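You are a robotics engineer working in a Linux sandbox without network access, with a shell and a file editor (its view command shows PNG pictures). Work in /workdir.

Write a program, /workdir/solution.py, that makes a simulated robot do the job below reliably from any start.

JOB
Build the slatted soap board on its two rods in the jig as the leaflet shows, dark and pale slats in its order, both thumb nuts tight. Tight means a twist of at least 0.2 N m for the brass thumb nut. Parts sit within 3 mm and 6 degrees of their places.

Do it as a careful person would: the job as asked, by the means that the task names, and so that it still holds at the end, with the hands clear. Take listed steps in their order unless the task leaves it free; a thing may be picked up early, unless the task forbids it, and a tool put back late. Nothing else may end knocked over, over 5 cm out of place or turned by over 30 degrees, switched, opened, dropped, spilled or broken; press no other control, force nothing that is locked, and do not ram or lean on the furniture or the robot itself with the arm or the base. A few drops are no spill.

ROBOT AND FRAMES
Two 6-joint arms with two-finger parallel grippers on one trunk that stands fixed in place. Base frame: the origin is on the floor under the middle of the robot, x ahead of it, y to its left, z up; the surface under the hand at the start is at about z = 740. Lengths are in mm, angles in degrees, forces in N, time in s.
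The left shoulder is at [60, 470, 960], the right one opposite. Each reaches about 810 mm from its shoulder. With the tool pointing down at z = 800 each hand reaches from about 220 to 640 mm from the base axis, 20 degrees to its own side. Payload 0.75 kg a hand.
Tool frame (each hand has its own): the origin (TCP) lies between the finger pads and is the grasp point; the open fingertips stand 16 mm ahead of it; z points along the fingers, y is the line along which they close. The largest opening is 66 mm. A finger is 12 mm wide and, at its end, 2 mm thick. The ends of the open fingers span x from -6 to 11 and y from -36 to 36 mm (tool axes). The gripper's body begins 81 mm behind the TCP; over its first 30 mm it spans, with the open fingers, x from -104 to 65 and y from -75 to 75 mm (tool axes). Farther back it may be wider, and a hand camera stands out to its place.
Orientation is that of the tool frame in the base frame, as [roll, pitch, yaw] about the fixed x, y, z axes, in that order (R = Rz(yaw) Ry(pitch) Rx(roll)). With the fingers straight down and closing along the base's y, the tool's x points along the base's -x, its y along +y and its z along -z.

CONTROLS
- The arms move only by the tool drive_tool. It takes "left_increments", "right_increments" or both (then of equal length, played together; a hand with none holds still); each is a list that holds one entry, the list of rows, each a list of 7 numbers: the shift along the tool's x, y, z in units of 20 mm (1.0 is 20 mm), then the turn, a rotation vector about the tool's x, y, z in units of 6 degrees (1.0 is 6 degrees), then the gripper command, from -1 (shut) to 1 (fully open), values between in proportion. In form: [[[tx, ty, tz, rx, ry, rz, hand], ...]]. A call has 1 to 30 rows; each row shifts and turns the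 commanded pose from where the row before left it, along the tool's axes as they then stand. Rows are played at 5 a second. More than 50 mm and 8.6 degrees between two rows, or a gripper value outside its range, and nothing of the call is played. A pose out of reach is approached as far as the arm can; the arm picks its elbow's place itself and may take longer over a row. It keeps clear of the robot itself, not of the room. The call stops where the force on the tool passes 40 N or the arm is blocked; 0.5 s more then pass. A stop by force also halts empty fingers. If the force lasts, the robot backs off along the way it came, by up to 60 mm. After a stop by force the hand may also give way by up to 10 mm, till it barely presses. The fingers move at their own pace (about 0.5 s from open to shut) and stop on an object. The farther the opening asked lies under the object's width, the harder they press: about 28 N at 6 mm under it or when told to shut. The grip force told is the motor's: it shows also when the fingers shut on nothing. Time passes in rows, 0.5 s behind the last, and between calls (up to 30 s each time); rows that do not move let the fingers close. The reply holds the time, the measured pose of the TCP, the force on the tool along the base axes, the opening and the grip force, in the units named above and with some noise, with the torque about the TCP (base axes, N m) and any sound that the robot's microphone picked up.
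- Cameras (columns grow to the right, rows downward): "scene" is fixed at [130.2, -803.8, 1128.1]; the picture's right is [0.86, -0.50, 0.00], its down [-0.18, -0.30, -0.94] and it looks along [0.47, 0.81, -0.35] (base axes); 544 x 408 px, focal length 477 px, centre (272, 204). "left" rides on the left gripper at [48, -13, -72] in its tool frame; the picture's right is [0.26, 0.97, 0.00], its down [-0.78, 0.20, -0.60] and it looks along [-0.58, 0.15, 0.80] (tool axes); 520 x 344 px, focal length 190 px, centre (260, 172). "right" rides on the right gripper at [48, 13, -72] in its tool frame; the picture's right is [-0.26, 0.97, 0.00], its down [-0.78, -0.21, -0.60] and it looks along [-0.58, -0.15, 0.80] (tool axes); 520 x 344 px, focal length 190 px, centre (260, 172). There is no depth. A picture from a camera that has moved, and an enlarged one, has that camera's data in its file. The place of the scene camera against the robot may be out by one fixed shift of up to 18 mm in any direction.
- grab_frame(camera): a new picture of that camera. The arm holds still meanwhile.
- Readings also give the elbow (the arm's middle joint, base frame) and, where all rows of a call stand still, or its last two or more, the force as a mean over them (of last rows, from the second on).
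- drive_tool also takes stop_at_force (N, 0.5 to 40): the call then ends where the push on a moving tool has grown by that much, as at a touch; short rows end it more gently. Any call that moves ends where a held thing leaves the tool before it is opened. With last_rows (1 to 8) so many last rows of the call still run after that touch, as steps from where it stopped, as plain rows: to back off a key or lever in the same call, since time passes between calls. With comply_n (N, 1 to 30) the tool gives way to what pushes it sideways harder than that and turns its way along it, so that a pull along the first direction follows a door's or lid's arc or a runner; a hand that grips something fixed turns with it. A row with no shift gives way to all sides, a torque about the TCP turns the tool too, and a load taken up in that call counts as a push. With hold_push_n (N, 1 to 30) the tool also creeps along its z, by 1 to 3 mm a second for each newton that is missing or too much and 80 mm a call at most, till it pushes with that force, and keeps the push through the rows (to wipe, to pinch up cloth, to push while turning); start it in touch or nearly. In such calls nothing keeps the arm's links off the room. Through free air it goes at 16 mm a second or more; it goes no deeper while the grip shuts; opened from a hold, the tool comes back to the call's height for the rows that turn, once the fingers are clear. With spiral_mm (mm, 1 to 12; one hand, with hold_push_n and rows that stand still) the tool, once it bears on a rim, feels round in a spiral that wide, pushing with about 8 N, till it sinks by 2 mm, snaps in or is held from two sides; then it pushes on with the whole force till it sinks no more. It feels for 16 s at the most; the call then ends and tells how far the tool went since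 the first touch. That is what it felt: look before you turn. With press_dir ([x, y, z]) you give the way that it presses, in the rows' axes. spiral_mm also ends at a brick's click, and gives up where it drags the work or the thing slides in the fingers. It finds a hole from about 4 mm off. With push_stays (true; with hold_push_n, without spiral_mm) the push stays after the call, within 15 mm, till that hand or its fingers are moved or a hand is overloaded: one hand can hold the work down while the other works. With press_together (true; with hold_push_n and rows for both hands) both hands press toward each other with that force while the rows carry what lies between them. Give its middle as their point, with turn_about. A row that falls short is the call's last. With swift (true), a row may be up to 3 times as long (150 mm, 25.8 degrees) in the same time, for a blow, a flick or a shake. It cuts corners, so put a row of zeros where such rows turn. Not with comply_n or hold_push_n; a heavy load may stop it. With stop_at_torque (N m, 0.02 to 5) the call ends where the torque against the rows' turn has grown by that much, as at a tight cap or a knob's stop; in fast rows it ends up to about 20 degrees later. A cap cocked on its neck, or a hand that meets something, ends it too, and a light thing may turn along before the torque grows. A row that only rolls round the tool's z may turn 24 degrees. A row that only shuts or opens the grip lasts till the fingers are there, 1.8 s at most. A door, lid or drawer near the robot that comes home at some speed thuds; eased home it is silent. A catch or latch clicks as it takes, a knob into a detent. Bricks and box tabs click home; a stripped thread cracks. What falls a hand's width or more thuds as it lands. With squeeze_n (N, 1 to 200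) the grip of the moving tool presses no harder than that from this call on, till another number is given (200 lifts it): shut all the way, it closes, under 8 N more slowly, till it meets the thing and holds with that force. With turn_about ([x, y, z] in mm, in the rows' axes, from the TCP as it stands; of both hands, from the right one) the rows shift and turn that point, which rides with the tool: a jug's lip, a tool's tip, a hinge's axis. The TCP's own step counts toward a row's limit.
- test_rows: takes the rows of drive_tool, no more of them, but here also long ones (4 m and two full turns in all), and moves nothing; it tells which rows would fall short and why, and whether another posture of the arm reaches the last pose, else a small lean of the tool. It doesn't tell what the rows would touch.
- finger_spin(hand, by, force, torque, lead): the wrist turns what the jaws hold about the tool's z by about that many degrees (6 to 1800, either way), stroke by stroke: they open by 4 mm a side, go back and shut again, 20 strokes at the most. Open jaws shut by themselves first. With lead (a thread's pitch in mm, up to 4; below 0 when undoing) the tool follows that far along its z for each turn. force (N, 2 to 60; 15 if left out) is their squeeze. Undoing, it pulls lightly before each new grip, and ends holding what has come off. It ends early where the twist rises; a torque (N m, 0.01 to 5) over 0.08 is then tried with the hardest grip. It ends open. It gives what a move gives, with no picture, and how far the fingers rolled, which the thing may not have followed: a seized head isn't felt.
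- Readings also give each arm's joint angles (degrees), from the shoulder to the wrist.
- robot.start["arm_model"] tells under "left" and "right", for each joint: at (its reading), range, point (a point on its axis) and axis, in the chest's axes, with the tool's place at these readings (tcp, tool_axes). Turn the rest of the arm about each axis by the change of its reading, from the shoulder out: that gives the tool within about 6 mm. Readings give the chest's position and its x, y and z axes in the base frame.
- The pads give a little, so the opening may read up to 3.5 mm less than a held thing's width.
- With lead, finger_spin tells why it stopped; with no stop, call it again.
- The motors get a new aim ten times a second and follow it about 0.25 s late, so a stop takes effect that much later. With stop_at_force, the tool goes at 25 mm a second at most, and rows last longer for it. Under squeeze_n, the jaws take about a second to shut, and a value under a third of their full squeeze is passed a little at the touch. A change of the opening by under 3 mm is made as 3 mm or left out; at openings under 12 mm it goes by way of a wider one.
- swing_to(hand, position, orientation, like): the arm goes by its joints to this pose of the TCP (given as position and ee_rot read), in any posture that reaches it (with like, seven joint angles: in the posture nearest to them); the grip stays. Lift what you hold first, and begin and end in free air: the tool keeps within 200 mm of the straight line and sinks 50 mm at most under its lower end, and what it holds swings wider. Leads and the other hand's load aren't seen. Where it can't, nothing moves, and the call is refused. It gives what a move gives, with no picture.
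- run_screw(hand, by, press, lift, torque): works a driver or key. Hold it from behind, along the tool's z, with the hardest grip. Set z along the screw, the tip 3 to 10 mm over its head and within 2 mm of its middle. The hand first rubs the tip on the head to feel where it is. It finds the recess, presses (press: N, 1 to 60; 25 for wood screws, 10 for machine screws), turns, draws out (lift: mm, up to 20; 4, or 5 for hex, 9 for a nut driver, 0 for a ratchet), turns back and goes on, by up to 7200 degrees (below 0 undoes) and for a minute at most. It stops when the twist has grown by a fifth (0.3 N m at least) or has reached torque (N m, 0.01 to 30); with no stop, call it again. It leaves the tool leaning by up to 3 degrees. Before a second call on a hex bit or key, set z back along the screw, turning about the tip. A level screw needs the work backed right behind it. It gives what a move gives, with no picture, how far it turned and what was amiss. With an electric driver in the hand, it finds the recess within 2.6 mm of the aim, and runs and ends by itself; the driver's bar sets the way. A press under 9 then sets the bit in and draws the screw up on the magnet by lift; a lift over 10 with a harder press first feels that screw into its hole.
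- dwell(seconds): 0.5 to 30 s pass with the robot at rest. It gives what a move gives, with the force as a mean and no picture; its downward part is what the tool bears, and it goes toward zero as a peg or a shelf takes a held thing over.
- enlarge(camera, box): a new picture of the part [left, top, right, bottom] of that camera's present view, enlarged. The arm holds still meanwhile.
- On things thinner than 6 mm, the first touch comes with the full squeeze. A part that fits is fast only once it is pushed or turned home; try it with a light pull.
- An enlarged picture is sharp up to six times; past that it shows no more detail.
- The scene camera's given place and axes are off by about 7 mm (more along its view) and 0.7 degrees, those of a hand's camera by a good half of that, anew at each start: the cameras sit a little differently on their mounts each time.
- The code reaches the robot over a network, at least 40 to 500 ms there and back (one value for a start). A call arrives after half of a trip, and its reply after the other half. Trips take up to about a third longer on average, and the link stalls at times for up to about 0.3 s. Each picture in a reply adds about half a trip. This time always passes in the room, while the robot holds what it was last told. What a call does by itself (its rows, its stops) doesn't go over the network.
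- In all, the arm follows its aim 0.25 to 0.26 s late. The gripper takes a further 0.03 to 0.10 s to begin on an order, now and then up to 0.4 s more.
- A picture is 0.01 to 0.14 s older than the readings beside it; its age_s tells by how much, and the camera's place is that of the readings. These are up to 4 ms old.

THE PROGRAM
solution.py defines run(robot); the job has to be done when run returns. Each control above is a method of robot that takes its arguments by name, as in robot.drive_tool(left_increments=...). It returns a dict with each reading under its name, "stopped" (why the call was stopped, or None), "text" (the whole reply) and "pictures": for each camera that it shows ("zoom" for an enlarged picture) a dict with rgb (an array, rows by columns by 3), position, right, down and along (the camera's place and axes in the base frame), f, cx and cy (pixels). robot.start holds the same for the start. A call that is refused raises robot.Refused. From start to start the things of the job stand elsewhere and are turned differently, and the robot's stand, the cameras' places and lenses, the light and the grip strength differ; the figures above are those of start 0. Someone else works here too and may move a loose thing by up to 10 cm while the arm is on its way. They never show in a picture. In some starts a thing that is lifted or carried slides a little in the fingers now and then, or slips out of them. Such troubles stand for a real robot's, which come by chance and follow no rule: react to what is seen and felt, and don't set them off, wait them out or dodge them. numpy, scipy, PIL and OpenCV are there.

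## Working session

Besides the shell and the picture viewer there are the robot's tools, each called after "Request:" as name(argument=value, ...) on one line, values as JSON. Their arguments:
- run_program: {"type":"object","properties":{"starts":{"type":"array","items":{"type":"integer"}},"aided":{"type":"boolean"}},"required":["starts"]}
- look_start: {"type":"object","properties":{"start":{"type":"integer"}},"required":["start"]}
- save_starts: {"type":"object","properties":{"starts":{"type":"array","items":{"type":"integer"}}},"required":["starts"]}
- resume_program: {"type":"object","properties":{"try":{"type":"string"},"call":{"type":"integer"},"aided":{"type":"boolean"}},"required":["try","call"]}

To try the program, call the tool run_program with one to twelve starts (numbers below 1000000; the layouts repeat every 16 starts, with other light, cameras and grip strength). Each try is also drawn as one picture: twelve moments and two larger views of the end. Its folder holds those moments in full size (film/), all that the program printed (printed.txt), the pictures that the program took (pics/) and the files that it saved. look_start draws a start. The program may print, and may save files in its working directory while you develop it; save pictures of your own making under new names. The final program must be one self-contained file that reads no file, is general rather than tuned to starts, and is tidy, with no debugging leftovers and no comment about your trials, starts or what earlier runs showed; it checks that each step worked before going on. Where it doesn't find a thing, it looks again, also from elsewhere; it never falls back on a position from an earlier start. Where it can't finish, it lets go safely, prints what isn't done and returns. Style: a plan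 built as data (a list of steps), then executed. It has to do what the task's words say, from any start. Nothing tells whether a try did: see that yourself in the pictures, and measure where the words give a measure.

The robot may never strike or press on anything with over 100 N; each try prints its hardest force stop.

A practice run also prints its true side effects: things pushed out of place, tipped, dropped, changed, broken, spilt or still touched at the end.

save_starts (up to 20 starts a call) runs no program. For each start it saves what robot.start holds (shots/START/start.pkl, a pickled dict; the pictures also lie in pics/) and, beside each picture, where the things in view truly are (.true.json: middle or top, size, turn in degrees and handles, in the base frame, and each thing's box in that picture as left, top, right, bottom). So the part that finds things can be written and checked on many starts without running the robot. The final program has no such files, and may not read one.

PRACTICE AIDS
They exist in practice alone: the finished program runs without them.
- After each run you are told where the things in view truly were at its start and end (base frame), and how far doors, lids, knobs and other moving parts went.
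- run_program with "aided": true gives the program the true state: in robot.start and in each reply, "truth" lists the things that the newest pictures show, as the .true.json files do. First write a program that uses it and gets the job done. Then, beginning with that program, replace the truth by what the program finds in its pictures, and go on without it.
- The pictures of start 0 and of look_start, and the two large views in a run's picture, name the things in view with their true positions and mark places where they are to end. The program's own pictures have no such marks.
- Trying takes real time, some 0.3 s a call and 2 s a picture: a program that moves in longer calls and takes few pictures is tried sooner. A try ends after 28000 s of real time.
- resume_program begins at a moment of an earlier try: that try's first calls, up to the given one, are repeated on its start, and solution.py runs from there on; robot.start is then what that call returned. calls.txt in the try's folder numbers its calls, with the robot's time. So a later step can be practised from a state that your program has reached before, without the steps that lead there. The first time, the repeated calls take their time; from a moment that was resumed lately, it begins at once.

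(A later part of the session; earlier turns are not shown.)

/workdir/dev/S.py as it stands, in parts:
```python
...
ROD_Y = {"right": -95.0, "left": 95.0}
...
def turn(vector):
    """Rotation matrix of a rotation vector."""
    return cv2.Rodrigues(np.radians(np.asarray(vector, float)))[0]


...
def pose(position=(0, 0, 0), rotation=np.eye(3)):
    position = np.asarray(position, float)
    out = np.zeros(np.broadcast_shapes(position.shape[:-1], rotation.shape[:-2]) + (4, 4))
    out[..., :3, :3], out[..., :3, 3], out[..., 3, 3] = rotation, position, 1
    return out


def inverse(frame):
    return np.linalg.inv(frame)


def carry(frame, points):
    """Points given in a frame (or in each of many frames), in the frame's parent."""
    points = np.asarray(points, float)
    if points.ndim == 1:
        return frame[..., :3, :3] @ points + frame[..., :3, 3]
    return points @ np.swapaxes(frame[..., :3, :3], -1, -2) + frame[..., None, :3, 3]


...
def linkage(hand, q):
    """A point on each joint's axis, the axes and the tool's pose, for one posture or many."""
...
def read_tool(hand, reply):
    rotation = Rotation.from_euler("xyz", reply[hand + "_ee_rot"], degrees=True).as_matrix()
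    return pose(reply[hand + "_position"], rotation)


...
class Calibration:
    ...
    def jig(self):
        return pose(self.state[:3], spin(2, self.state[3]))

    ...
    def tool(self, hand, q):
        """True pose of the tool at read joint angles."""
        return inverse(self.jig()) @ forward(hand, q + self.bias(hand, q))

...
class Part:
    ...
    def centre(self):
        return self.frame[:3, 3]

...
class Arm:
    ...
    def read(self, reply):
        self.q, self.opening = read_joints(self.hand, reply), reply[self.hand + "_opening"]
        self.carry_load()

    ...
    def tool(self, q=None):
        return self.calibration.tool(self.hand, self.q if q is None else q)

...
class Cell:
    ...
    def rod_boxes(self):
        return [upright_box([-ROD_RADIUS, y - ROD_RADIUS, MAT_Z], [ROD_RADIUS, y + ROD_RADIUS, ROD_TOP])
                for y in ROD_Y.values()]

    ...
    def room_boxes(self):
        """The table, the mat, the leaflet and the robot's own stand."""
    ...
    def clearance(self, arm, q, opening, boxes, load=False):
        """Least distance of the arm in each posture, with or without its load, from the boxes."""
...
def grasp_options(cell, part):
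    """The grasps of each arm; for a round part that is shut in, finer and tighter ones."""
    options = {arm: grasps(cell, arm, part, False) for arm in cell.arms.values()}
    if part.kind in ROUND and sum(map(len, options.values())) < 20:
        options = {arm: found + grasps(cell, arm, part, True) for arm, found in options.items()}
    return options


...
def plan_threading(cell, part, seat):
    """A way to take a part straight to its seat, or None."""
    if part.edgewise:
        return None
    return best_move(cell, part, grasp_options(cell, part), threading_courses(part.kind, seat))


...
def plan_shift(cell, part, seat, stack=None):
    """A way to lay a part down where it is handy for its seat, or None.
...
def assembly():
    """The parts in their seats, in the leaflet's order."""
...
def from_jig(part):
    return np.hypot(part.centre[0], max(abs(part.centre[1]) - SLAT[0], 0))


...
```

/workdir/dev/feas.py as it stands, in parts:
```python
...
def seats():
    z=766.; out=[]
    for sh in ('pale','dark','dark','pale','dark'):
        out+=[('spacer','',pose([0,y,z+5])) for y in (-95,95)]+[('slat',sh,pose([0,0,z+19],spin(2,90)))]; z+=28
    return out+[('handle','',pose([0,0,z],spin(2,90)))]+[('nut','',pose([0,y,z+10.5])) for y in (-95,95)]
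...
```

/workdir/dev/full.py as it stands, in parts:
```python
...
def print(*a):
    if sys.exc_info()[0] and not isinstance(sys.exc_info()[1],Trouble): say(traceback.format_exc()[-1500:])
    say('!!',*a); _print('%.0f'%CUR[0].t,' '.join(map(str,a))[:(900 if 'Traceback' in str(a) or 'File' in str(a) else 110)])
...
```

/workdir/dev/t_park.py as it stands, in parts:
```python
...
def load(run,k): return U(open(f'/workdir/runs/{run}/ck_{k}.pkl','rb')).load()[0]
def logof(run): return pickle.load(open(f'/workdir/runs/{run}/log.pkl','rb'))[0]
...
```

```bash
cd /workdir; cat runs/025_start1015/printed.txt; echo; grep -v swing runs/025_start1015/log.txt | head -80; cat dev/calls.py dev/t_park.py dev/logrobot.py dev/full.py dev/inj.py
```

```text
109 move aside what the stack would shut in: an arm was stopped: stopped in row 24 (right hand): the force on the 
144 move aside what the stack would shut in: an arm was stopped: stopped in row 26 (right hand): the force on the 
179 move aside what the stack would shut in: an arm was stopped: stopped in row 25 (right hand): the force on the 
559 put a dark slat on both rods at 841 mm: the slat is not where it was
760 put a spacer on the right rod at 883 mm: the spacer lies otherwise
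969 put a thumb nut on the right rod: the nut lies otherwise
1210 A thumb nut has taken a twist of about 0.30 N m.
1210 put a thumb nut on the left rod: no nut is to be had
1240 put a thumb nut on the left rod: no nut is to be had
1265 put a thumb nut on the left rod: no nut is to be had
1292 put a thumb nut on the left rod: no nut is to be had
1315 put a thumb nut on the left rod: no nut is to be had
1341 put a thumb nut on the left rod: no nut is to be had
1366 put a thumb nut on the left rod: no nut is to be had
1371 Not done: move aside what the stack would shut in; put a thumb nut on the left rod; turn the thumb nut on the 

CK 0 call 0
0 #0 STEP 0 find the parts
39 #21 survey [5, 1, 2, 11] [('slp', -30, 347, 758), ('sld', -28, 414, 758), ('slp', -30, 293, 758), ('sld', -30, 239, 757), ('sld', -30, 185, 757), ('ha', -89, 3, 748), ('nu', 138, -303, 750), ('nu', 43, 55, 754), ('sp', -3, -248, 753), ('sp', -94, -224, 753), ('sp', 46, -304, 754), ('sp', 117, -77, 754), ('sp', 89, -285, 754), ('sp', 136, -354, 750), ('sp', -96, -147, 753), ('sp', 90, -3, 754), ('sp', -197, -135, 750), ('sp', 137, -154, 750), ('sp', -203, -88, 750)]
39 #21 TUMBLE spacer [-160. -170.  762.]
39 #21 take spacer right [117. -77. 754.] tilt 30 cost 0.4
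50 #26   close fit spacer 0.89 [117.1 -76.5 753.3] lean 0
54 #28   settle 2 [-0.1  1.1  1.4]
56 #29   held 17.9 [ 0.1  0.2 -0.5]
99 #52 survey [5, 1, 2, 9] [('sld', -28, 414, 758), ('slp', -30, 347, 758), ('slp', -30, 293, 758), ('sld', -30, 239, 757), ('sld', -30, 185, 757), ('ha', -89, 4, 748), ('nu', 136, -303, 753), ('nu', 43, 54, 754), ('sp', -3, -247, 754), ('sp', -96, -147, 753), ('sp', -94, -224, 753), ('sp', 90, -2, 753), ('sp', 46, -305, 753), ('sp', 89, -286, 753), ('sp', 137, -154, 749), ('sp', -161, -174, 758), ('sp', -202, -87, 750)]
99 #52 TUMBLED spacer [-161. -174.  758.] lean 90 False
CK 1 call 52
99 #52 STEP 1 move aside what the stack would shut in
99 #52 take nut right [ 43.  54. 754.] tilt 38 cost 8.3
109 #53 !! move aside what the stack would shut in: an arm was stopped: stopped in row 24 (right hand): the force on the tool passed its limit at 40 N (the readings are from after the stop); the commanded pose is now the measured one
134 #69 survey [5, 1, 2, 10] [('sld', -28, 414, 757), ('slp', -30, 347, 758), ('sld', -30, 239, 757), ('slp', -30, 293, 758), ('sld', -30, 185, 757), ('ha', -89, 4, 748), ('nu', 139, -303, 750), ('nu', 43, 55, 754), ('sp', -3, -247, 753), ('sp', -94, -223, 753), ('sp', 46, -305, 753), ('sp', -96, -147, 753), ('sp', 90, -2, 753), ('sp', 89, -285, 753), ('sp', 136, -355, 749), ('sp', 137, -153, 749), ('sp', -161, -174, 758), ('sp', -203, -87, 749)]
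134 #69 take nut right [ 43.  55. 754.] tilt 38 cost 8.1
144 #70 !! move aside what the stack would shut in: an arm was stopped: stopped in row 26 (right hand): the force on the tool passed its limit at 40 N (the readings are from after the stop); the commanded pose is now the measured one
169 #86 survey [5, 1, 2, 11] [('sld', -28, 414, 758), ('slp', -30, 347, 758), ('slp', -30, 293, 758), ('sld', -30, 239, 757), ('sld', -30, 185, 757), ('ha', -89, 4, 748), ('nu', 139, -303, 750), ('nu', 43, 55, 754), ('sp', -3, -248, 753), ('sp', -96, -147, 753), ('sp', -94, -223, 753), ('sp', 89, -286, 753), ('sp', 135, -355, 750), ('sp', 46, -305, 753), ('sp', 90, -2, 753), ('sp', 137, -153, 749), ('sp', -161, -174, 758), ('sp', -202, -87, 750), ('sp', -165, 423, 750)]
169 #86 take nut right [ 43.  55. 754.] tilt 38 cost 7.9
179 #87 !! move aside what the stack would shut in: an arm was stopped: stopped in row 25 (right hand): the force on the tool passed its limit at 40 N (the readings are from after the stop); the commanded pose is now the measured one
CK 2 call 87
179 #87 STEP 2 put a spacer on the right rod at 771 mm
204 #103 survey [5, 1, 2, 10] [('sld', -28, 414, 758), ('slp', -30, 347, 758), ('slp', -30, 293, 758), ('sld', -30, 239, 757), ('sld', -30, 185, 757), ('ha', -89, 4, 748), ('nu', 142, -304, 747), ('nu', 43, 55, 754), ('sp', -3, -248, 754), ('sp', -96, -147, 753), ('sp', -94, -224, 753), ('sp', 46, -305, 753), ('sp', 90, -2, 753), ('sp', 89, -286, 753), ('sp', 137, -153, 749), ('sp', -161, -174, 758), ('sp', 133, -352, 758), ('sp', -202, -87, 750)]
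204 #103 take spacer right [ 90.  -2. 753.] tilt 38 cost 0.3
210 #106   close fit spacer 0.95 [ 90.2  -2.3 753.2] lean 0
212 #107   settle 1 [0.4 0.4 0.2]
213 #108   held 18.3 [-0.2 -0.2 -0. ]
216 #111   pin right [-0.3 -0.3]
216 #111   grip spacer 0.88 [-0.2  0.  -0.1] [ 0.2 -0.5 -0. ] holes [[-20.3, 9.1, 10.1]]
222 #114   settle 3 [0.1 1.1 0.9]
224 #116   grip spacer 0.95 [-0.   0.   0.1] [ 0.2  0.3 -0. ] holes [[-1.5, -0.8, -8.4]]
231 #121   rests spacer True 0.95 [[0.5, -0.3, 0.7]]
CK 3 call 121
231 #121 STEP 3 put a spacer on the left rod at 771 mm
231 #121 take spacer right [ -96. -147.  753.] tilt 38 cost 0.3
235 #124   close fit spacer 0.83 [ -96.  -147.4  753.3] lean 0
238 #125   settle 1 [-0.5 -0.6 -0.1]
239 #126   held 17.9 [-0.2 -0.2  0.1]
243 #129   pin right [ 1.  -0.3]
243 #129   grip spacer 0.92 [0.  0.  0.8] [-0.4 -0.9 -0. ] holes [[-26.4, -2.4, 8.4]]
248 #131   settle 2 [-0.7 -0.5 -0.5]
250 #133   grip spacer 0.94 [ 0.4  0.1 -0.4] [ 0.5 -4.6  0. ] holes [[0.5, -0.5, -7.5]]
257 #138   rests spacer True 0.93 [[-0.3, -0.6, 0.8]]
CK 4 call 138
257 #138 STEP 4 put a pale slat on both rods at 785 mm
257 #138 take slat left [-30. 293. 758.] tilt 40 cost 0.5
265 #142   close fit slat 1.00 [-29.7 293.5 757.6] lean 0
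272 #145   settle 3 [ 0.8 -1.2  0.8]
273 #146   held 23.0 [ 0.3  0.4 -0.3]
289 #154   pin left [-0.5 -1.3]
289 #156   pin right [-0.6 -0.1]
289 #156   grip slat 1.00 [1.1 0.5 1.1] [ 0.3 -0.2  0.3] holes [[-26.1, 8.4, 11.8], [-27.6, 8.4, 14.5]]
296 #159   settle 3 [-0.6 -1.7  2.9]
298 #162   grip slat 0.99 [-0.1  0.1  0.2] [ 0.4 -0.   0. ] holes [[-1.2, -1.3, -6.3], [-1.6, -0.8, 6.7]]
303 #165   settle 3 [-0.6 -1.1 -0.5]
305 #168   grip slat 0.96 [-0.1  0.  -0.4] [ 0.3  0.4 -0. ] holes [[-0.6, -1.4, -5.0], [-1.5, -1.4, -5.6]]
314 #171   led [ 2.5 -1.9  6.6] planned 2 open 23.0 [array([  2.6, 106. ,   1.4]), array([   0.4, -115.2,   13.1])]
318 #177   rests slat True 1.00 [[1.4, -0.6, 1.5], [0.0, -0.5, 1.5]]
CK 5 call 177
318 #177 STEP 5 put a spacer on the right rod at 799 mm
318 #177 take spacer right [  -3. -248.  754.] tilt 38 cost 0.2
322 #180   close fit spacer 0.92 [  -2.6 -246.4  753.2] lean 2
326 #181   settle 1 [-0.2  1.   0.5]
327 #182   held 17.6 [ 0.5  1.1 -0.6]
329 #185   pin right [-0.1 -0.6]
329 #185   grip spacer 0.87 [-0.6  0.1  0.9] [ 0.3  1.8 -0. ] holes [[0.1, -23.4, 9.7]]
332 #186   settle 1 [-0.5  0.3  0. ]
334 #188   grip spacer 0.97 [-0.  -0.   0.2] [0. 0. 0.] holes [[-1.5, -0.9, -7.9]]
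340 #193   rests spacer True 0.82 [[0.1, -0.3, 0.4]]
CK 6 call 193
340 #193 STEP 6 put a spacer on the left rod at 799 mm
340 #193 take spacer right [ -94. -224.  753.] tilt 38 cost 0.3
358 #201   close fit spacer 0.87 [ -94.4 -222.9  753.4] lean 0
364 #204   settle 3 [-0.5 -0.4 -0.2]
365 #205   held 17.6 [-0.5  0.6  0.3]
375 #210   pin right [0.4 0.2]
375 #210   grip spacer 0.89 [-0.7  0.  -0.9] [ 0.3 -0.7  0. ] holes [[0.8, -25.0, 11.7]]
378 #211   settle 1 [ 0.4 -0.4  1.8]
380 #213   grip spacer 0.95 [-0.  -0.   0.2] [ 0.1  0.3 -0. ] holes [[0.3, -0.4, -8.9]]
386 #218   rests spacer False 0.86 [[-0.4, -1.5, 7.9]]
import pickle,sys,numpy as np
log,_=pickle.load(open('/workdir/runs/'+sys.argv[1]+'/log.pkl','rb'))
for n in range(int(sys.argv[2]),int(sys.argv[3])+1):
    name,k,r=log[n-1]
    if name in('grab_frame','enlarge'): continue
    hands=[h for h in('left','right') if h+'_increments' in k] or [k.get('hand')]
    print(n,name,'%.0f'%r['time_s'],[(h[0],len(k.get(h+'_increments',[[0]])[0]),r[h+'_position'],r[h+'_contact_force'],r[h+'_opening'],r[h+'_joint angles']) for h in hands],r['stopped'] or '')
    if len(sys.argv)>4: print('   ',[l for l in r['text'].split('\n') if not l.startswith(('left_','right_','chest','time'))])
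import sys,importlib.util,pickle,numpy as np
sp=importlib.util.spec_from_file_location('sol','/workdir/solution.py'); m=importlib.util.module_from_spec(sp); sys.modules['sol']=m; sp.loader.exec_module(m)
class U(pickle.Unpickler):
    def find_class(s,mod,name):
        return getattr(m,name) if hasattr(m,name) and not mod.startswith(('numpy','scipy','builtins')) else super().find_class(mod,name)
def load(run,k): return U(open(f'/workdir/runs/{run}/ck_{k}.pkl','rb')).load()[0]
def logof(run): return pickle.load(open(f'/workdir/runs/{run}/log.pkl','rb'))[0]
if __name__=='__main__':
    c=load('022_start1010',6); log=logof('022_start1010')
    for a in c.arms.values(): a.read(log[191][2]); print(a.hand,a.q.round(),a.tool()[:3,3].round())
    arm=c.arms['right']
    print([len(p) for p in arm.climbs(arm.q)])
    def go(path,*a,**k): print(np.round(path[::4])); print(np.round(arm.tool(path)[::4,:3,3])); arm.q=path[-1]
    arm.go=go; arm.swing=lambda q:print('swing')
    c.park('right')
    c=load('022_start1012',15); log=logof('022_start1012'); arm=c.arms['right']
    for n in (384,386):
        arm.read(log[n-1][2]); print(m.linkage('right',arm.q)[0][2:4].round(), c.clearance(arm,arm.q[None],29,c.room_boxes()[3:]))


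import pickle, time, traceback
np.set_printoptions(precision=2, suppress=True, linewidth=170)
class Logged:
    def __init__(s, robot):
        s.r=robot; s.start=robot.start; s.Refused=robot.Refused; s.log=[]; s.n=0; s.t=0; s.truth=None; s.notes=[]
    def __getattr__(s, name):
        def f(**k):
            s.n+=1
            r=getattr(s.r,name)(**k); s.t=r.get('time_s',s.t); s.truth=r.get('truth',s.truth)
            s.log.append((name,k,{a:b for a,b in r.items() if a not in('pictures',)}))
            return r
        return f
    def save(s): pickle.dump((s.log,s.notes),open('log.pkl','wb'))
BAND=[]
_lb=Arm.learn_band
def _learn(self,goal,way):
    BAND.append((self.hand,goal.copy(),way.copy(),self.q.copy(),self.aim(goal,way),self.load.kind if self.load else None)); _lb(self,goal,way)
Arm.learn_band=_learn
PICS=[]
_it=Cell.interpret
def _interp(self,hand,data):
    p=_it(self,hand,data); a=self.arms[hand]; p.n=self.robot.n
    PICS.append(dict(n=self.robot.n,hand=hand,camera=p.camera.copy(),tool=p.tool.copy(),q=p.q.copy(),opening=a.opening,counts=p.counts,state=self.calibration.state.copy(),load=(a.load.kind,a.grip.copy()) if a.load else None,gains=self.calibration.gains[hand]))
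    return p
Cell.interpret=_interp
def guarded(job):
    def run(robot):
        R=Logged(robot)
        try: job(R)
        except Exception: print(traceback.format_exc()[-900:])
        R.save(); pickle.dump((BAND,PICS),open('band.pkl','wb')); print('end t',R.t,'calls',R.n)
    return run
VERBOSE=True
CUR=[None]
def say(*a):
    if VERBOSE: print('%.0f'%CUR[0].t,*a)
import sys,types
def _register():
    m=types.ModuleType(__name__); m.__dict__.update(globals()); sys.modules[__name__]=m
def checkpoint(c,name,*more):
    _register()
    R=c.robot; c.robot=None
    pickle.dump((c,more,R.start,R.n),open(f'ck_{name}.pkl','wb')); c.robot=R; print('CK',name,'call',R.n,'t',R.t)
def restore(R,path):
    _register()
    c,more,start,n=pickle.load(open(path,'rb')); R.start=start; R.n=n; c.robot=R; return (c,*more)
def scene_box(c,point,zoom=6):
    p=Picture(c.robot.start['pictures']['scene']); x=p.project(carry(c.calibration.jig(),point)); size=np.round(p.size/zoom)
    lo=np.clip(np.round(x-size/2),0,p.size-size); return [int(v) for v in (*lo,*(lo+size))]
_init=Logged.__init__
def _init2(s,robot): _init(s,robot); CUR[0]=s
Logged.__init__=_init2
_mg=measure_grip
def measure_grip(arm,pictures):
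    f=arm.load.frame.copy(); _mg(arm,pictures); d=inverse(f)@arm.load.frame
    say('  grip',arm.load.kind,'%.2f'%SHARE[0],d[:3,3].round(1),turn_of(d[:3,:3]).round(1),'holes',np.round([h-tip_under(h) for h in arm.load.holes()],1).tolist())
SHARE=[0]
_fp=fit_part
def fit_part(*a,**k):
    f,s=_fp(*a,**k); SHARE[0]=s; return f,s
_st=Arm.settle
def _settle(self,goal,point,tol,*a,**k):
    n=CUR[0].n; _st(self,goal,point,tol,*a,**k); say('  settle',CUR[0].n-n,(carry(self.tool(),point)-carry(goal,point)).round(1))
Arm.settle=_settle
_pin=Calibration.pin
def _pin2(self,picture,seen,true): say('  pin',picture.hand,(seen-true)[:2].round(1)); _pin(self,picture,seen,true)
Calibration.pin=_pin2
_take=take
def take(cell,move):
    c0=move.part.centre.copy(); t=np.degrees(np.arctan2(move.style[0,2],-move.style[2,2]))
    say('take',move.part.kind,move.arm.hand,c0.round(),'tilt %.0f cost %.1f'%(t,move.cost)); _take(cell,move); say('  held %.1f'%move.arm.opening,(move.part.centre-c0).round(1))

_run=run
_co=carry_out
import os
FIRST=[0]
def carry_out(cell,step):
    k=[s is step for s in PLAN].index(True)
    if k>=FIRST[0]: checkpoint(cell,str(k))
    say('STEP',k,step.text); return _co(cell,step)
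_cp=checkpoint
def checkpoint(c,name,*more):
    _register(); R=c.robot; c.robot=None
    pickle.dump((c,more,None,R.n),open(f'ck_{name}.pkl','wb')); c.robot=R; LOG.append(f'CK {name} call {R.n}')
    if not os.path.exists('start.pkl'): pickle.dump(R.start,open('start.pkl','wb'))
LOG=[]
def say(*a): LOG.append(' '.join(['%.0f #%d'%(CUR[0].t,CUR[0].n),*map(str,a)]))
_print=print
def print(*a):
    if sys.exc_info()[0] and not isinstance(sys.exc_info()[1],Trouble): say(traceback.format_exc()[-1500:])
    say('!!',*a); _print('%.0f'%CUR[0].t,' '.join(map(str,a))[:(900 if 'Traceback' in str(a) or 'File' in str(a) else 110)])
_sv=Cell.survey
def _survey(self):
    _sv(self); n=[sum(p.kind==k for p in self.loose) for k in('slat','handle','nut','spacer')]
    say('survey',n,[(p.kind[:2]+p.shade[:1],*p.centre.round().astype(int).tolist()) for p in self.loose])
Cell.survey=_survey
_sp=settle_part
def settle_part(part,pictures,doubt):
    s=_sp(part,pictures,doubt)
    if any(p.f>300 for p in pictures): say('  close fit',part.kind,'%.2f'%s,part.centre.round(1),'lean %.0f'%angle_between(part.frame[:3,2],Z))
    return s
_ra=rests_at
LAST=[None]
_fp2=fit_part
FITS=[]
def fit_part(part,pictures,cover,tries=3):
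    LAST[0]=_fp2(part,pictures,cover,tries)
    if any(p.f>300 for p in pictures): FITS.append(dict(n=CUR[0].n,kind=part.kind,frame=part.frame.copy(),cover=cover,tries=tries,pics=[(p.n,p.camera.copy(),p.blockers) for p in pictures],by=sys._getframe(1).f_code.co_name,result=LAST[0]))
    return LAST[0]
_ld=lead_down
def lead_down(cell,move,seat):
    try: _ld(cell,move,seat)
    except Trouble as t: say('  lead_down',t); raise
    finally: say('  led',(move.part.centre-seat[:3,3]).round(1),'planned %.0f'%(move.course[-1][2,3]-seat[2,3]),'open',move.arm.opening,[(carry(a.tool(),PINCH)-seat[:3,3]).round(1) for a in cell.arms.values()])
_ph=press_home
def press_home(*a): say('  press_home'); _ph(*a)
_nf=nudge_free
def nudge_free(*a): say('  nudge_free'); _nf(*a)
_sw=Arm.swing
def _swing(self,q):
    if abs(q-self.q).max()>1: say('  swing',self.hand,self.q.round(),q.round())
    _sw(self,q)
Arm.swing=_swing
def rests_at(cell,part,hands):
    ok=_ra(cell,part,hands); f,s=LAST[0]; say('  rests',part.kind,ok,'%.2f'%s,(carry(f,part.own_holes())-part.holes()).round(1).tolist()); return ok
_tw=twist
def twist(move,path,opening,stepwise=False):
    f=_tw(move,path,opening,stepwise); arm=move.arm; r=arm.cell.reply
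    say('  twist',opening,[int(100*v) for v in f.values()],r['stopped'] or '','open',arm.opening,'off',(arm.tool()-arm.tool(path[-1]))[:3,3].round(1)); return f
_sh=shift
def shift(cell,move): say('  shift to',move.course[-1][:3,3].round()); _sh(cell,move)
_ps=plan_strokes
def plan_strokes(*a):
    m=_ps(*a); say('  strokes',m.arm.hand,'%.0f'%angle_between(m.course[0,:3,0],m.course[-1,:3,0]),'tilt %.0f'%np.degrees(np.arcsin(m.style[0,2]))); return m
def job(R):
    _run(R)
def run(robot):
    R=Logged(robot)
    try: job(R)
    except Exception: print(traceback.format_exc()[-900:])
    for n,(name,k,r) in enumerate(R.log):
        for line in r.get('text','').split('\n'):
            if any(w in line for w in('thud','crack','sound','click')) : print('call',n+1,line[:150])
    R.save(); pickle.dump((BAND,PICS),open('band.pkl','wb')); pickle.dump(FITS,open('fits.pkl','wb')); open('log.txt','w').write('\n'.join(LOG)+'\n')

def tumble(cell,what):
    """practice only: lay a part down badly"""
    kind='spacer' if what=='spacer' else 'slat'
    parts=sorted([p for p in cell.loose if p.kind==kind and p.shade in('','dark') and p.frame[2,2]>.98 and p.centre[2]>752],key=lambda p:abs(p.centre[1]-(-150 if kind=='spacer' else 0))+(0 if from_jig(p)>100 or kind=='slat' else 500))
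    part=parts[0]; spots=free_spots(cell,part)[:6]
    if what=='spacer':
        low=np.array([shifted(s.frame@pose(rotation=spin(2,h)@spin(1,l)),9*Z) for s in spots for h in range(0,360,20) for l in(-88,88)])
    elif what=='edge':
        low=np.array([shifted(s.frame@pose(rotation=spin(2,h)@spin(0,l)),z*Z) for s in spots for h in(0,180) for l in(-66,66) for z in (26,34)])
    else:
        other=min([p for p in cell.loose if p.kind=='slat' and p is not part],key=lambda p:abs(p.centre[1]-part.centre[1]))
        low=np.array([pose(other.centre+[0,-37,24],spin(2,h+19)) for h in(0,180)])
    mv=best_move(cell,part,grasp_options(cell,part),(np.stack([shifted(low,30*Z),low],1),np.zeros(len(low))))
    say('TUMBLE',what,mv and mv.course[-1][:3,3].round())
    if not mv: return
    take(cell,mv); arm=mv.arm; cell.make_way(arm,[mv.course[0]@mv.style])
    cell.travel(arm,arm.joints(mv.course[0]@inverse(arm.grip),mv.arrival),lead=arm.slide(35*Z)); arm.put(mv.course[-1],free=False); let_go(arm)
    return mv.course[-1]
TUMBLES={(478,-50):'spacer',(478,0):'edge',(528,-100):'spacer',(578,-100):'across'}
_la=look_around
def look_around2(cell):
    _la(cell); j=cell.calibration.jig()[:2,3]; what=[w for k,w in TUMBLES.items() if np.abs(j-k).max()<22]
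    if what and cell.surveys==1:
        at=tumble(cell,what[0]); TUMBLED(cell,at,what[0]); _la(cell)
        if at is not None:
            p=min(cell.loose,key=lambda p:np.linalg.norm(p.centre-at[:3,3])); say('TUMBLED',p.kind,p.centre.round(),'lean %.0f'%angle_between(p.frame[:3,2],Z),p.edgewise)
def TUMBLED(*a): pass
PLAN[0].action=look_around2
```

```bash
cd /workdir/dev; python3 calls.py 025_start1015 50 56 t; python3 calls.py 025_start1015 68 72 t;  python3 calls.py 025_start1015 85 89; grep -n -v swing ../runs/025_start1019/log.txt | grep -E 'survey|!!|STEP 1 |shift|TUMBL' | cut -c1-900
```

```text
51 drive_tool 99 [('r', 9, [500.2, -83.4, 952.4], [-2.1, -3.3, -3.1], 65.5, [50.3, 31.7, 0.0, 72.3, -34.1, 54.7, -116.6])] 
    ["right joints allow a turn about the tool's z of: [290.0, -50.0]"]
53 drive_tool 109 [('r', 26, [583.2, -27.3, 902.2], [6.1, 6.8, -0.3], 33.5, [46.4, 47.7, 0.0, 58.6, -39.4, 35.3, -115.7])] stopped in row 24 (right hand): the force on the tool passed its limit at 40 N (the readings are from after the stop); the commanded pose is now the measured one
    ["right joints allow a turn about the tool's z of: [290.0, -60.0]", 'stops so far: 1, the hardest at 40 N', 'stopped in row 24 (right hand): the force on the tool passed its limit at 40 N (the readings are from after the stop); the commanded pose is now the measured one']
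54 swing_to 110 [('r', 1, [583.4, -28.1, 902.3], [5.6, 6.7, -1.7], 33.5, [46.4, 47.7, 0.0, 58.7, -39.7, 35.4, -115.2])] 
    ['stops so far: 1, the hardest at 40 N']
55 drive_tool 114 [('r', 16, [458.3, -493.1, 994.3], [4.7, -0.5, -0.5], 33.5, [1.4, -10.8, 0.0, 123.1, -17.9, 32.2, -153.6])] 
    ["right joints allow a turn about the tool's z of: [330.0, -20.0]", 'stops so far: 1, the hardest at 40 N']
56 drive_tool 117 [('l', 9, [472.6, 164.3, 950.9], [-0.3, -0.3, -1.4], 65.9, [46.5, 18.1, 0.0, 94.6, 142.7, -47.6, 64.3])] 
    ["left joints allow a turn about the tool's z of: [240.0, -110.0]", 'stops so far: 1, the hardest at 40 N']
68 drive_tool 134 [('r', 9, [512.8, -146.2, 956.3], [0.0, 0.2, -1.0], 65.5, [44.0, 24.1, 0.0, 84.2, -33.7, 47.8, -120.3])] 
    ["right joints allow a turn about the tool's z of: [290.0, -50.0]", 'stops so far: 1, the hardest at 40 N']
70 drive_tool 144 [('r', 28, [584.1, -23.9, 903.4], [4.1, 4.0, 0.3], 33.5, [46.5, 48.5, 0.0, 56.7, -38.3, 36.4, -116.0])] stopped in row 26 (right hand): the force on the tool passed its limit at 40 N (the readings are from after the stop); the commanded pose is now the measured one
    ["right joints allow a turn about the tool's z of: [290.0, -60.0]", 'stops so far: 2, the hardest at 40 N', 'stopped in row 26 (right hand): the force on the tool passed its limit at 40 N (the readings are from after the stop); the commanded pose is now the measured one']
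71 swing_to 145 [('r', 1, [584.2, -24.0, 903.7], [5.7, 6.9, -1.6], 33.5, [46.5, 48.5, 0.0, 56.7, -38.3, 36.4, -116.1])] 
    ['stops so far: 2, the hardest at 40 N']
72 drive_tool 150 [('r', 17, [458.0, -493.6, 995.6], [5.1, 0.1, 0.5], 33.5, [1.5, -11.0, 0.0, 123.0, -18.3, 32.5, -153.3])] 
    ["right joints allow a turn about the tool's z of: [330.0, -20.0]", 'stops so far: 2, the hardest at 40 N']
85 drive_tool 169 [('r', 9, [518.5, -114.5, 956.7], [1.3, 1.5, -0.2], 65.5, [46.2, 29.0, 0.0, 76.0, -32.9, 51.4, -119.8])] 
87 drive_tool 179 [('r', 27, [583.8, -25.7, 903.1], [-2.2, -3.9, -0.2], 33.5, [46.3, 48.0, 0.0, 57.7, -38.2, 35.8, -116.3])] stopped in row 25 (right hand): the force on the tool passed its limit at 40 N (the readings are from after the stop); the commanded pose is now the measured one
88 swing_to 180 [('r', 1, [583.5, -26.6, 903.2], [-3.2, -3.6, -1.5], 33.5, [46.3, 48.0, 0.0, 57.7, -38.3, 36.0, -116.5])] 
89 drive_tool 184 [('r', 16, [456.8, -496.3, 995.7], [-0.8, -1.0, -0.1], 33.5, [0.8, -11.2, 0.0, 123.2, -17.5, 32.5, -154.4])] 
5:35 #21 survey [5, 1, 2, 11] [('sld', -61, 427, 756), ('slp', -30, 347, 757), ('sld', -30, 239, 757), ('slp', -30, 293, 757), ('sld', -30, 185, 757), ('ha', -131, 12, 748), ('nu', 36, -312, 755), ('nu', -114, -234, 754), ('sp', -13, -168, 753), ('sp', 42, -72, 754), ('sp', -123, -294, 753), ('sp', 42, -357, 753), ('sp', -187, -220, 753), ('sp', -47, -113, 753), ('sp', 111, -324, 754), ('sp', -175, -265, 753), ('sp', -45, 21, 753), ('sp', -203, -28, 749), ('sp', -213, -332, 745)]
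6:35 #21 TUMBLE edge [-35. 180. 791.]
12:93 #51 survey [5, 1, 2, 10] [('sld', -61, 428, 756), ('slp', -30, 347, 757), ('sld', -36, 198, 757), ('sld', -62, 260, 757), ('slp', -30, 293, 757), ('ha', -131, 12, 748), ('nu', 36, -312, 755), ('nu', -114, -234, 754), ('sp', -13, -168, 753), ('sp', 42, -71, 754), ('sp', -123, -295, 753), ('sp', -47, -113, 753), ('sp', 42, -358, 753), ('sp', -187, -220, 753), ('sp', -45, 21, 754), ('sp', 112, -324, 753), ('sp', -175, -266, 753), ('sp', -202, -28, 749)]
13:93 #51 TUMBLED slat [-36. 198. 757.] lean 0 False
15:93 #51 STEP 1 move aside what the stack would shut in
203:637 #412 !! put a spacer on the left rod at 883 mm: no spacer is to be had
206:669 #431 survey [1, 1, 2, 2] [('sld', -61, 428, 756), ('ha', -131, 12, 748), ('nu', 36, -312, 755), ('nu', -114, -234, 754), ('sp', 41, -71, 754), ('sp', -211, -370, 750)]
210:685 #436 !! put a spacer on the left rod at 883 mm: the spacer is not where it was
211:707 #450 survey [1, 1, 2, 1] [('sld', -61, 428, 756), ('ha', -131, 12, 749), ('nu', 36, -312, 755), ('nu', -114, -234, 754), ('sp', 41, -71, 754)]
212:707 #450 !! put a spacer on the left rod at 883 mm: no spacer is to be had
213:732 #465 survey [1, 1, 2, 0] [('sld', -61, 428, 756), ('ha', -131, 12, 749), ('nu', 36, -312, 755), ('nu', -114, -234, 754)]
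214:732 #465 !! put a spacer on the left rod at 883 mm: no spacer is to be had
215:755 #480 survey [1, 1, 2, 2] [('sld', -61, 428, 756), ('ha', -131, 12, 748), ('nu', 36, -312, 755), ('nu', -114, -235, 755), ('sp', 41, -71, 754), ('sp', -215, -369, 745)]
218:767 #484 !! put a spacer on the left rod at 883 mm: the spacer is not where it was
220:792 #500 survey [1, 1, 2, 1] [('sld', -61, 428, 756), ('ha', -131, 11, 749), ('nu', 36, -312, 756), ('nu', -114, -235, 754), ('sp', 42, -71, 754)]
221:792 #500 !! put a spacer on the left rod at 883 mm: no spacer is to be had
222:816 #515 survey [1, 1, 2, 0] [('sld', -61, 428, 756), ('ha', -131, 11, 749), ('nu', 36, -312, 755), ('nu', -114, -234, 754)]
223:816 #515 !! put a spacer on the left rod at 883 mm: no spacer is to be had
224:822 #516 !! Not done: put a spacer on the left rod at 883 mm; put a dark slat on both rods at 897 mm; put a handle on both rods at 906 mm; put a thumb nut on the right rod; turn the thumb nut on the right rod tight; put a thumb nut on the left rod; turn the thumb nut on the left rod tight; make sure that the first thumb nut has stayed tight
```

View /workdir/runs/025_start1015/film.png

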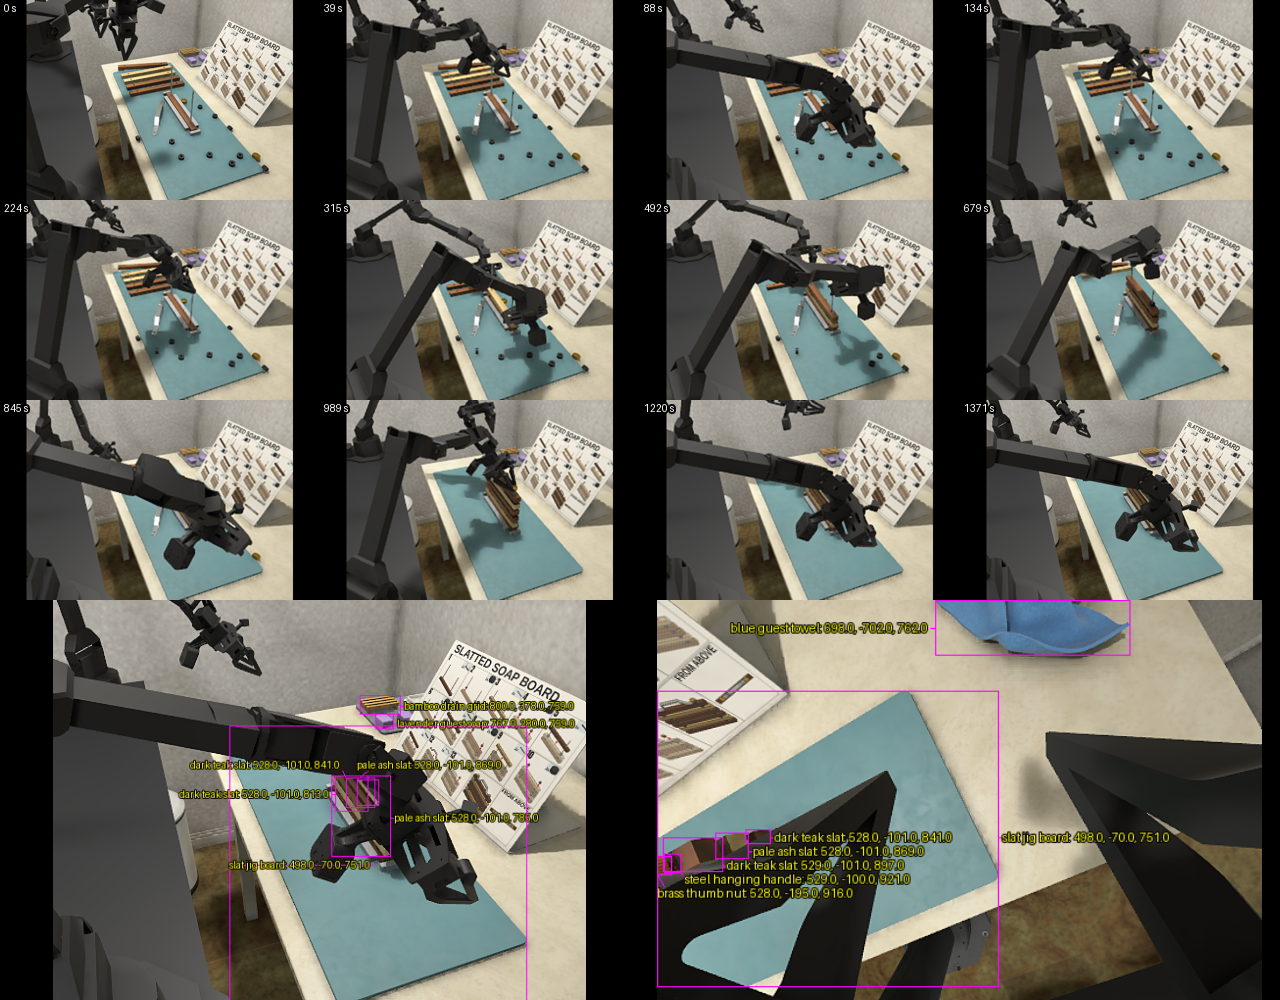

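```bash
cd /workdir/dev; cat > t_hit.py <<'E'
from t_park import *
np.set_printoptions(precision=1,suppress=True,linewidth=170)
c=load('025_start1015',1); log=logof('025_start1015'); arm=c.arms['right']
for a in c.arms.values(): a.read(log[50][2])
nut=[p for p in c.loose if p.kind=='nut' and abs(p.centre[0]-43)<5][0]
arm.read(log[52][2])
T=arm.tool(); print('tool',T)
J=m.carry(m.inverse(c.calibration.jig()),m.linkage('right',arm.q)[0]); print(J)
for name,y in m.ROD_Y.items(): print(name,'tip in tool frame',m.carry(m.inverse(T),[0,y,915.]), m.carry(m.inverse(T),[0,y,880.]))
print('clear rods',c.clearance(arm,arm.q[None],33.5,c.rod_boxes()),'room',c.clearance(arm,arm.q[None],33.5,c.room_boxes()))
# replay rows
arm.read(log[50][2]); 
rows=log[52][1]['right_increments'][0]
P=m.read_tool('right',log[50][2]); P=arm.aimed.copy()
for i,r in enumerate(rows):
    P=P@m.pose(np.array(r[:3])*20,m.turn(np.array(r[3:6])*6)); Tj=m.inverse(c.calibration.jig())@P
    print(i+1,Tj[:3,3],[m.carry(m.inverse(Tj),[0,y,915.]) for y in(-95,95)])
print(log[52][2]['text'])
E
python3 t_hit.py
```

```text
tool [[  0.7   0.1   0.7  59.4]
 [ -0.   -1.    0.2  65.1]
 [  0.7  -0.1  -0.7 899.5]
 [  0.    0.    0.    1. ]]
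[[-464.5 -370.7  960.4]
 [-464.5 -370.7  960.4]
 [-283.6 -181.3 1118.3]
 [ -84.8   26.9 1033.9]
 [ -84.8   26.9 1033.9]
 [ -84.8   26.9 1033.9]]
right tip in tool frame [-28.6 145.9 -85.3] [-54.  151.  -61.8]
left tip in tool frame [-29.9 -40.1 -46.5] [-55.2 -35.  -22.9]
clear rods [-2.9] room [30.]
1 [-24.3  16.4 999.3] [array([-34.9, 116.6,  72.9]), array([-37.2, -73.1,  84.6])]
2 [ -27.1   13.  1041.9] [array([-61.5, 122.2,  99. ]), array([-71.1, -66.6, 118.7])]
3 [ -32.     7.3 1084. ] [array([-88.9, 129.9, 123.5]), array([-106.1,  -57.4,  150.8])]
4 [ -38.7   -0.9 1125.2] [array([-117.2,  139.4,  146.2]), array([-142.1,  -45.8,  180.5])]
5 [ -42.4   -9.1 1169.9] [array([-156.3,  154.9,  160.3]), array([-188.8,  -27.3,  203. ])]
6 [ -49.7  -19.  1210.7] [array([-190.8,  172.4,  172. ]), array([-231.6,   -6.3,  221.9])]
7 [ -58.3  -30.4 1250.9] [array([-226.6,  192.3,  179.1]), array([-275.9,   17.7,  235.7])]
8 [ -58.6  -33.6 1282.4] [array([-262.1,  214.8,  165.5]), array([-317.3,   44.3,  228.7])]
9 [ -43.   -20.4 1300.3] [array([-293.8,  235.5,  118.5]), array([-350.9,   68.6,  189. ])]
10 [ -34.7  -14.  1320.2] [array([-321.3,  249.5,   80.5]), array([-381.2,   86. ,  156.6])]
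11 [ -16.1    5.7 1287. ] [array([-297.5,  237.2,   63.3]), array([-349.7,   70.9,  138.9])]
12 [  -0.9   21.8 1250.3] [array([-270.2,  224.4,   51.5]), array([-314.5,   55.2,  125.6])]
13 [  12.7   36.2 1212.1] [array([-242.8,  212.6,   38.5]), array([-279.2,   40.7,  110.6])]
14 [  24.4   48.5 1172.4] [array([-214.9,  201.6,   24.9]), array([-243.6,   27.2,   94.6])]
15 [  34.1   58.6 1131.6] [array([-186.8,  191.4,   10.6]), array([-207.8,   14.8,   77.5])]
16 [  41.9   66.7 1089.9] [array([-158.9,  182.2,   -5. ]), array([-172.3,    3.7,   58.6])]
17 [  47.3   72.3 1047.3] [array([-130.8,  173.8,  -20.5]), array([-136.7,   -6.6,   38.9])]
18 [  50.1   75.3 1004.2] [array([-102.7,  166.1,  -36.4]), array([-101.3,  -15.9,   18.2])]
19 [ 51.   76.3 960.8] [array([-75.2, 159.6, -54. ]), array([-66.8, -23.7,  -4.7])]
20 [ 50.   75.3 917.4] [array([-48.6, 154.3, -73.2]), array([-33.4, -30. , -29.6])]
21 [ 47.2  72.2 874.2] [array([-22.8, 150. , -93.9]), array([ -1.2, -35. , -56.4])]
22 [ 42.4  67.1 831.2] [array([   1.9,  146.9, -116.1]), array([ 29.7, -38.4, -85.1])]
23 [ 39.3  63.8 809.9] [array([  13.8,  145.9, -127.7]), array([  44.6,  -39.5, -100. ])]
24 [ 39.3  63.8 809.9] [array([  13.8,  145.9, -127.7]), array([  44.6,  -39.5, -100. ])]
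25 [ 39.3  63.8 809.9] [array([  13.8,  145.9, -127.7]), array([  44.6,  -39.5, -100. ])]
26 [ 38.3  65.  818.4] [array([  11.1,  146.8, -121.3]), array([ 39.5, -38.9, -92.9])]
time_s: 109.3
left_position: [399.9, 370.4, 953.0]
left_ee_rot: [-176.2, -35.8, -4.5]
left_contact_force: [-1.9, 1.3, 0.1]
left_wrist_torque: [-0.06, 0.03, 0.0]
left_opening: 65.9
left_gripper_force: 0.1
left_joint angles: [25.0, -13.8, 0.0, 134.0, 148.5, -30.6, 44.8]
left_elbow: [48.0, 476.0, 1266.1]
right_position: [583.2, -27.3, 902.2]
right_ee_rot: [-168.3, -47.8, 1.7]
right_contact_force: [6.1, 6.8, -0.3]
right_wrist_torque: [-0.04, -0.03, -0.01]
right_opening: 33.5
right_gripper_force: 0.0
right_joint angles: [46.4, 47.7, 0.0, 58.6, -39.4, 35.3, -115.7]
right_elbow: [240.9, -280.0, 1118.0]
right joints allow a turn about the tool's z of: [290.0, -60.0]
chest position: [-0.0, 0.2, 960.0]
chest axes: [[1.0, 0.0001, 0.0], [-0.0001, 1.0, 0.0], [0.0, 0.0, 1.0]]
stops so far: 1, the hardest at 40 N
stopped in row 24 (right hand): the force on the tool passed its limit at 40 N (the readings are from after the stop); the commanded pose is now the measured one
```

```bash
cd /workdir/dev; cat dry.py; cat > t_cj.py <<'E'
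from t_park import *
import time
np.set_printoptions(precision=1,suppress=True,linewidth=170)
for run in sys.argv[1:]:
    c=load(run,1); seats=m.assembly()
    for part in [p for p in c.loose if m.from_jig(p)<150]:
        t=time.time()
        last=max(k for k,s in enumerate(seats) if s.kind==part.kind)
        later=m.copy(c); later.stack=seats[:last]
        mv=m.plan_threading(later,part,seats[last].frame)
        line=[part.kind,part.centre.round(), mv and (round(mv.cost,1),mv.handy)]
        if not mv or (m.from_jig(part)<90 and not mv.handy):
            o=m.grasp_options(c,part); line.append({a.hand:len(v) for a,v in o.items()})
            mv=m.plan_shift(c,part,seats[last].frame,later.stack); line.append(mv and (mv.arm.hand,round(mv.cost,1),mv.approach))
        print(run,*line,'%.1fs'%(time.time()-t))
E
python3 t_cj.py 025_start1019 025_start1015
```

```text
import sys,importlib.util,os,time
from fake import *
sp=importlib.util.spec_from_file_location('sol','/workdir/solution.py'); m=importlib.util.module_from_spec(sp); sys.modules['sol']=m; sp.loader.exec_module(m)
import ov,tcal
def true_parts(n):
    off=np.r_[np.add([528,-100],tcal.SHIFT[n%16]),0]; out=[]
    for t in ov.truth(n):
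        k={'slat s':'spacer','brass ':'nut','steel ':'handle'}.get(t['name'][:6],'slat'); c=t['centre']-off-[0,0,15*(k=='handle')]
        if k in ROUND: o=mat_border(c)[1]; Rm=spin(2,np.degrees(np.arctan2(o[1],o[0])))@spin(1,t['tilt'])
        else: Rm=spin(2,t['yaw'])@spin(0,-t['tilt'])
        out.append(m.Part(k,pose(c,Rm),t['name'][:4] if k=='slat' else ''))
    return out
def with_nuts(n):
    P=true_parts(n); f=f'/workdir/runs/007_start{n%16}/log.pkl'
    P=[p for p in P if p.kind!='nut']+[m.Part('spacer',pose([x,y,753.])) for x,y in ((52,-79),(101,-104)) if n%16==6]
    if os.path.exists(f): return P+[m.Part(k,fr,sh) for k,sh,fr in pickle.load(open(f,'rb'))[1][0][1] if k=='nut']
    return P+[m.Part('nut',pose([x,y,755.])) for x,y in ((-20,-345),(70,-200))]
if __name__=='__main__':
  os.makedirs('/tmp/dry/%d'%os.getpid(),exist_ok=True); os.chdir('/tmp/dry/%d'%os.getpid()); tk=m.take; tw=m._tw; tt=m.turn_tight
  m.checkpoint=lambda *a:None
  ab=m.Calibration.absorb
  def absorb(self,picture,q,opening,landmarks,cover_up):
    if picture.rgb.std()>1 and picture.rgb[...,0].std()>1: return ab(self,picture,q,opening,landmarks,cover_up)
    picture.tool=self.tool(picture.hand,q); picture.camera=picture.tool@self.mount(picture.hand); picture.q,picture.counts=q,None
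  v0=m.Cell.view
  def view(self,hand): p=v0(self,hand); p.n=0; return p
  m.Calibration.absorb=absorb; m.find_tip=lambda *a:None
  for n in map(int,sys.argv[1:]):
    F=Fake(n); P=with_nuts(n); N=[0]; m.LOG.clear(); t0=time.time()
    def take(c,mv): F.width=mv.part.width-1; tk(c,mv)
    def twist(*a):
        N[0]+=1; return {k:.3*(N[0]>4) for k in tw(*a)}
    def turn_tight(*a): N[0]=0; tt(*a)
    m._tw=twist; m.turn_tight=turn_tight
    def tumbled(c,at,what):
        if at is None: return
        k='spacer' if what=='spacer' else 'slat'; f=at.copy()
        if what=='edge': f=m.resting_poses(m.Part(k,at),1)[0][0]@pose([0,0,3],spin(0,90))
        elif what=='across': f=shifted(at,-15*Z)@pose(rotation=spin(1,-5*np.sign(at[0,0])))
        else: f[2,3]=758
        P.append(m.Part(k,f,'dark'*(k=='slat'),edgewise=what=='edge'))
    def sp_(part,*a):
        if part.kind=='slat' and .3<abs(part.frame[2,1])<.8: part.frame=m.resting_poses(part,1)[0][0]; part.edgewise=False
        if part.kind=='spacer' and part.centre[2]>754: part.frame=m.resting_poses(part,1)[0][0] if abs(part.frame[2,2])>.5 else part.frame
        return 1.
    m.TUMBLED=tumbled
    m.Cell.view=view; m.take=take; m.find_parts=lambda *a:P; m._sp=sp_; m._fp=lambda p,*a,**k:(p.frame,1.); m.run(F)
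    os.rename('log.txt',f'../log{n}.txt'); print('start',n,'t',F.t,'cpu',time.time()-t0)
    for l in m.LOG:
        if 'strokes' in l or 'lead_down' in l or '!!' in l or 'shift' in l or 'TUMB' in l or ('take slat' in l and 'TUMBLES' in dir(m)) or ('take' in l and not ' tilt 38 ' in l and ' spacer' in l): print('   ',l)
025_start1019 slat [-36. 198. 757.] (np.float64(1.0), True) 0.1s
025_start1019 slat [-62. 260. 757.] (np.float64(1.7), True) 0.1s
025_start1019 handle [-131.   12.  748.] (np.float64(0.3), True) 0.1s
025_start1019 spacer [ -13. -168.  753.] (np.float64(0.3), np.True_) 0.4s
025_start1019 spacer [ 42. -71. 754.] None {'left': 0, 'right': 0} None 2.6s
025_start1019 spacer [ -47. -113.  753.] (np.float64(0.3), np.True_) 0.5s
025_start1019 spacer [-45.  21. 754.] (np.float64(0.2), np.True_) 0.4s
025_start1015 slat [-30. 239. 757.] (np.float64(0.3), True) 0.1s
025_start1015 slat [-30. 185. 757.] (np.float64(0.2), True) 0.1s
025_start1015 handle [-89.   4. 748.] (np.float64(0.6), True) 0.1s
025_start1015 nut [ 43.  54. 754.] None {'left': 0, 'right': 18} ('right', np.float64(8.3), array([  47.1,   55.4,   60. ,  -37.5,   37. , -120.1])) 1.8s
025_start1015 spacer [  -3. -247.  754.] (np.float64(0.2), np.True_) 0.2s
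025_start1015 spacer [ -96. -147.  753.] (np.float64(0.2), np.True_) 0.3s
025_start1015 spacer [ -94. -224.  753.] (np.float64(0.2), np.True_) 0.3s
025_start1015 spacer [ 90.  -2. 753.] None {'left': 0, 'right': 79} ('right', np.float64(0.2), array([  38.6,   53.5,   64.5,  -30.9,   28.2, -135.6])) 1.1s
025_start1015 spacer [ 137. -154.  749.] (np.float64(3.9), np.False_) 0.5s
```

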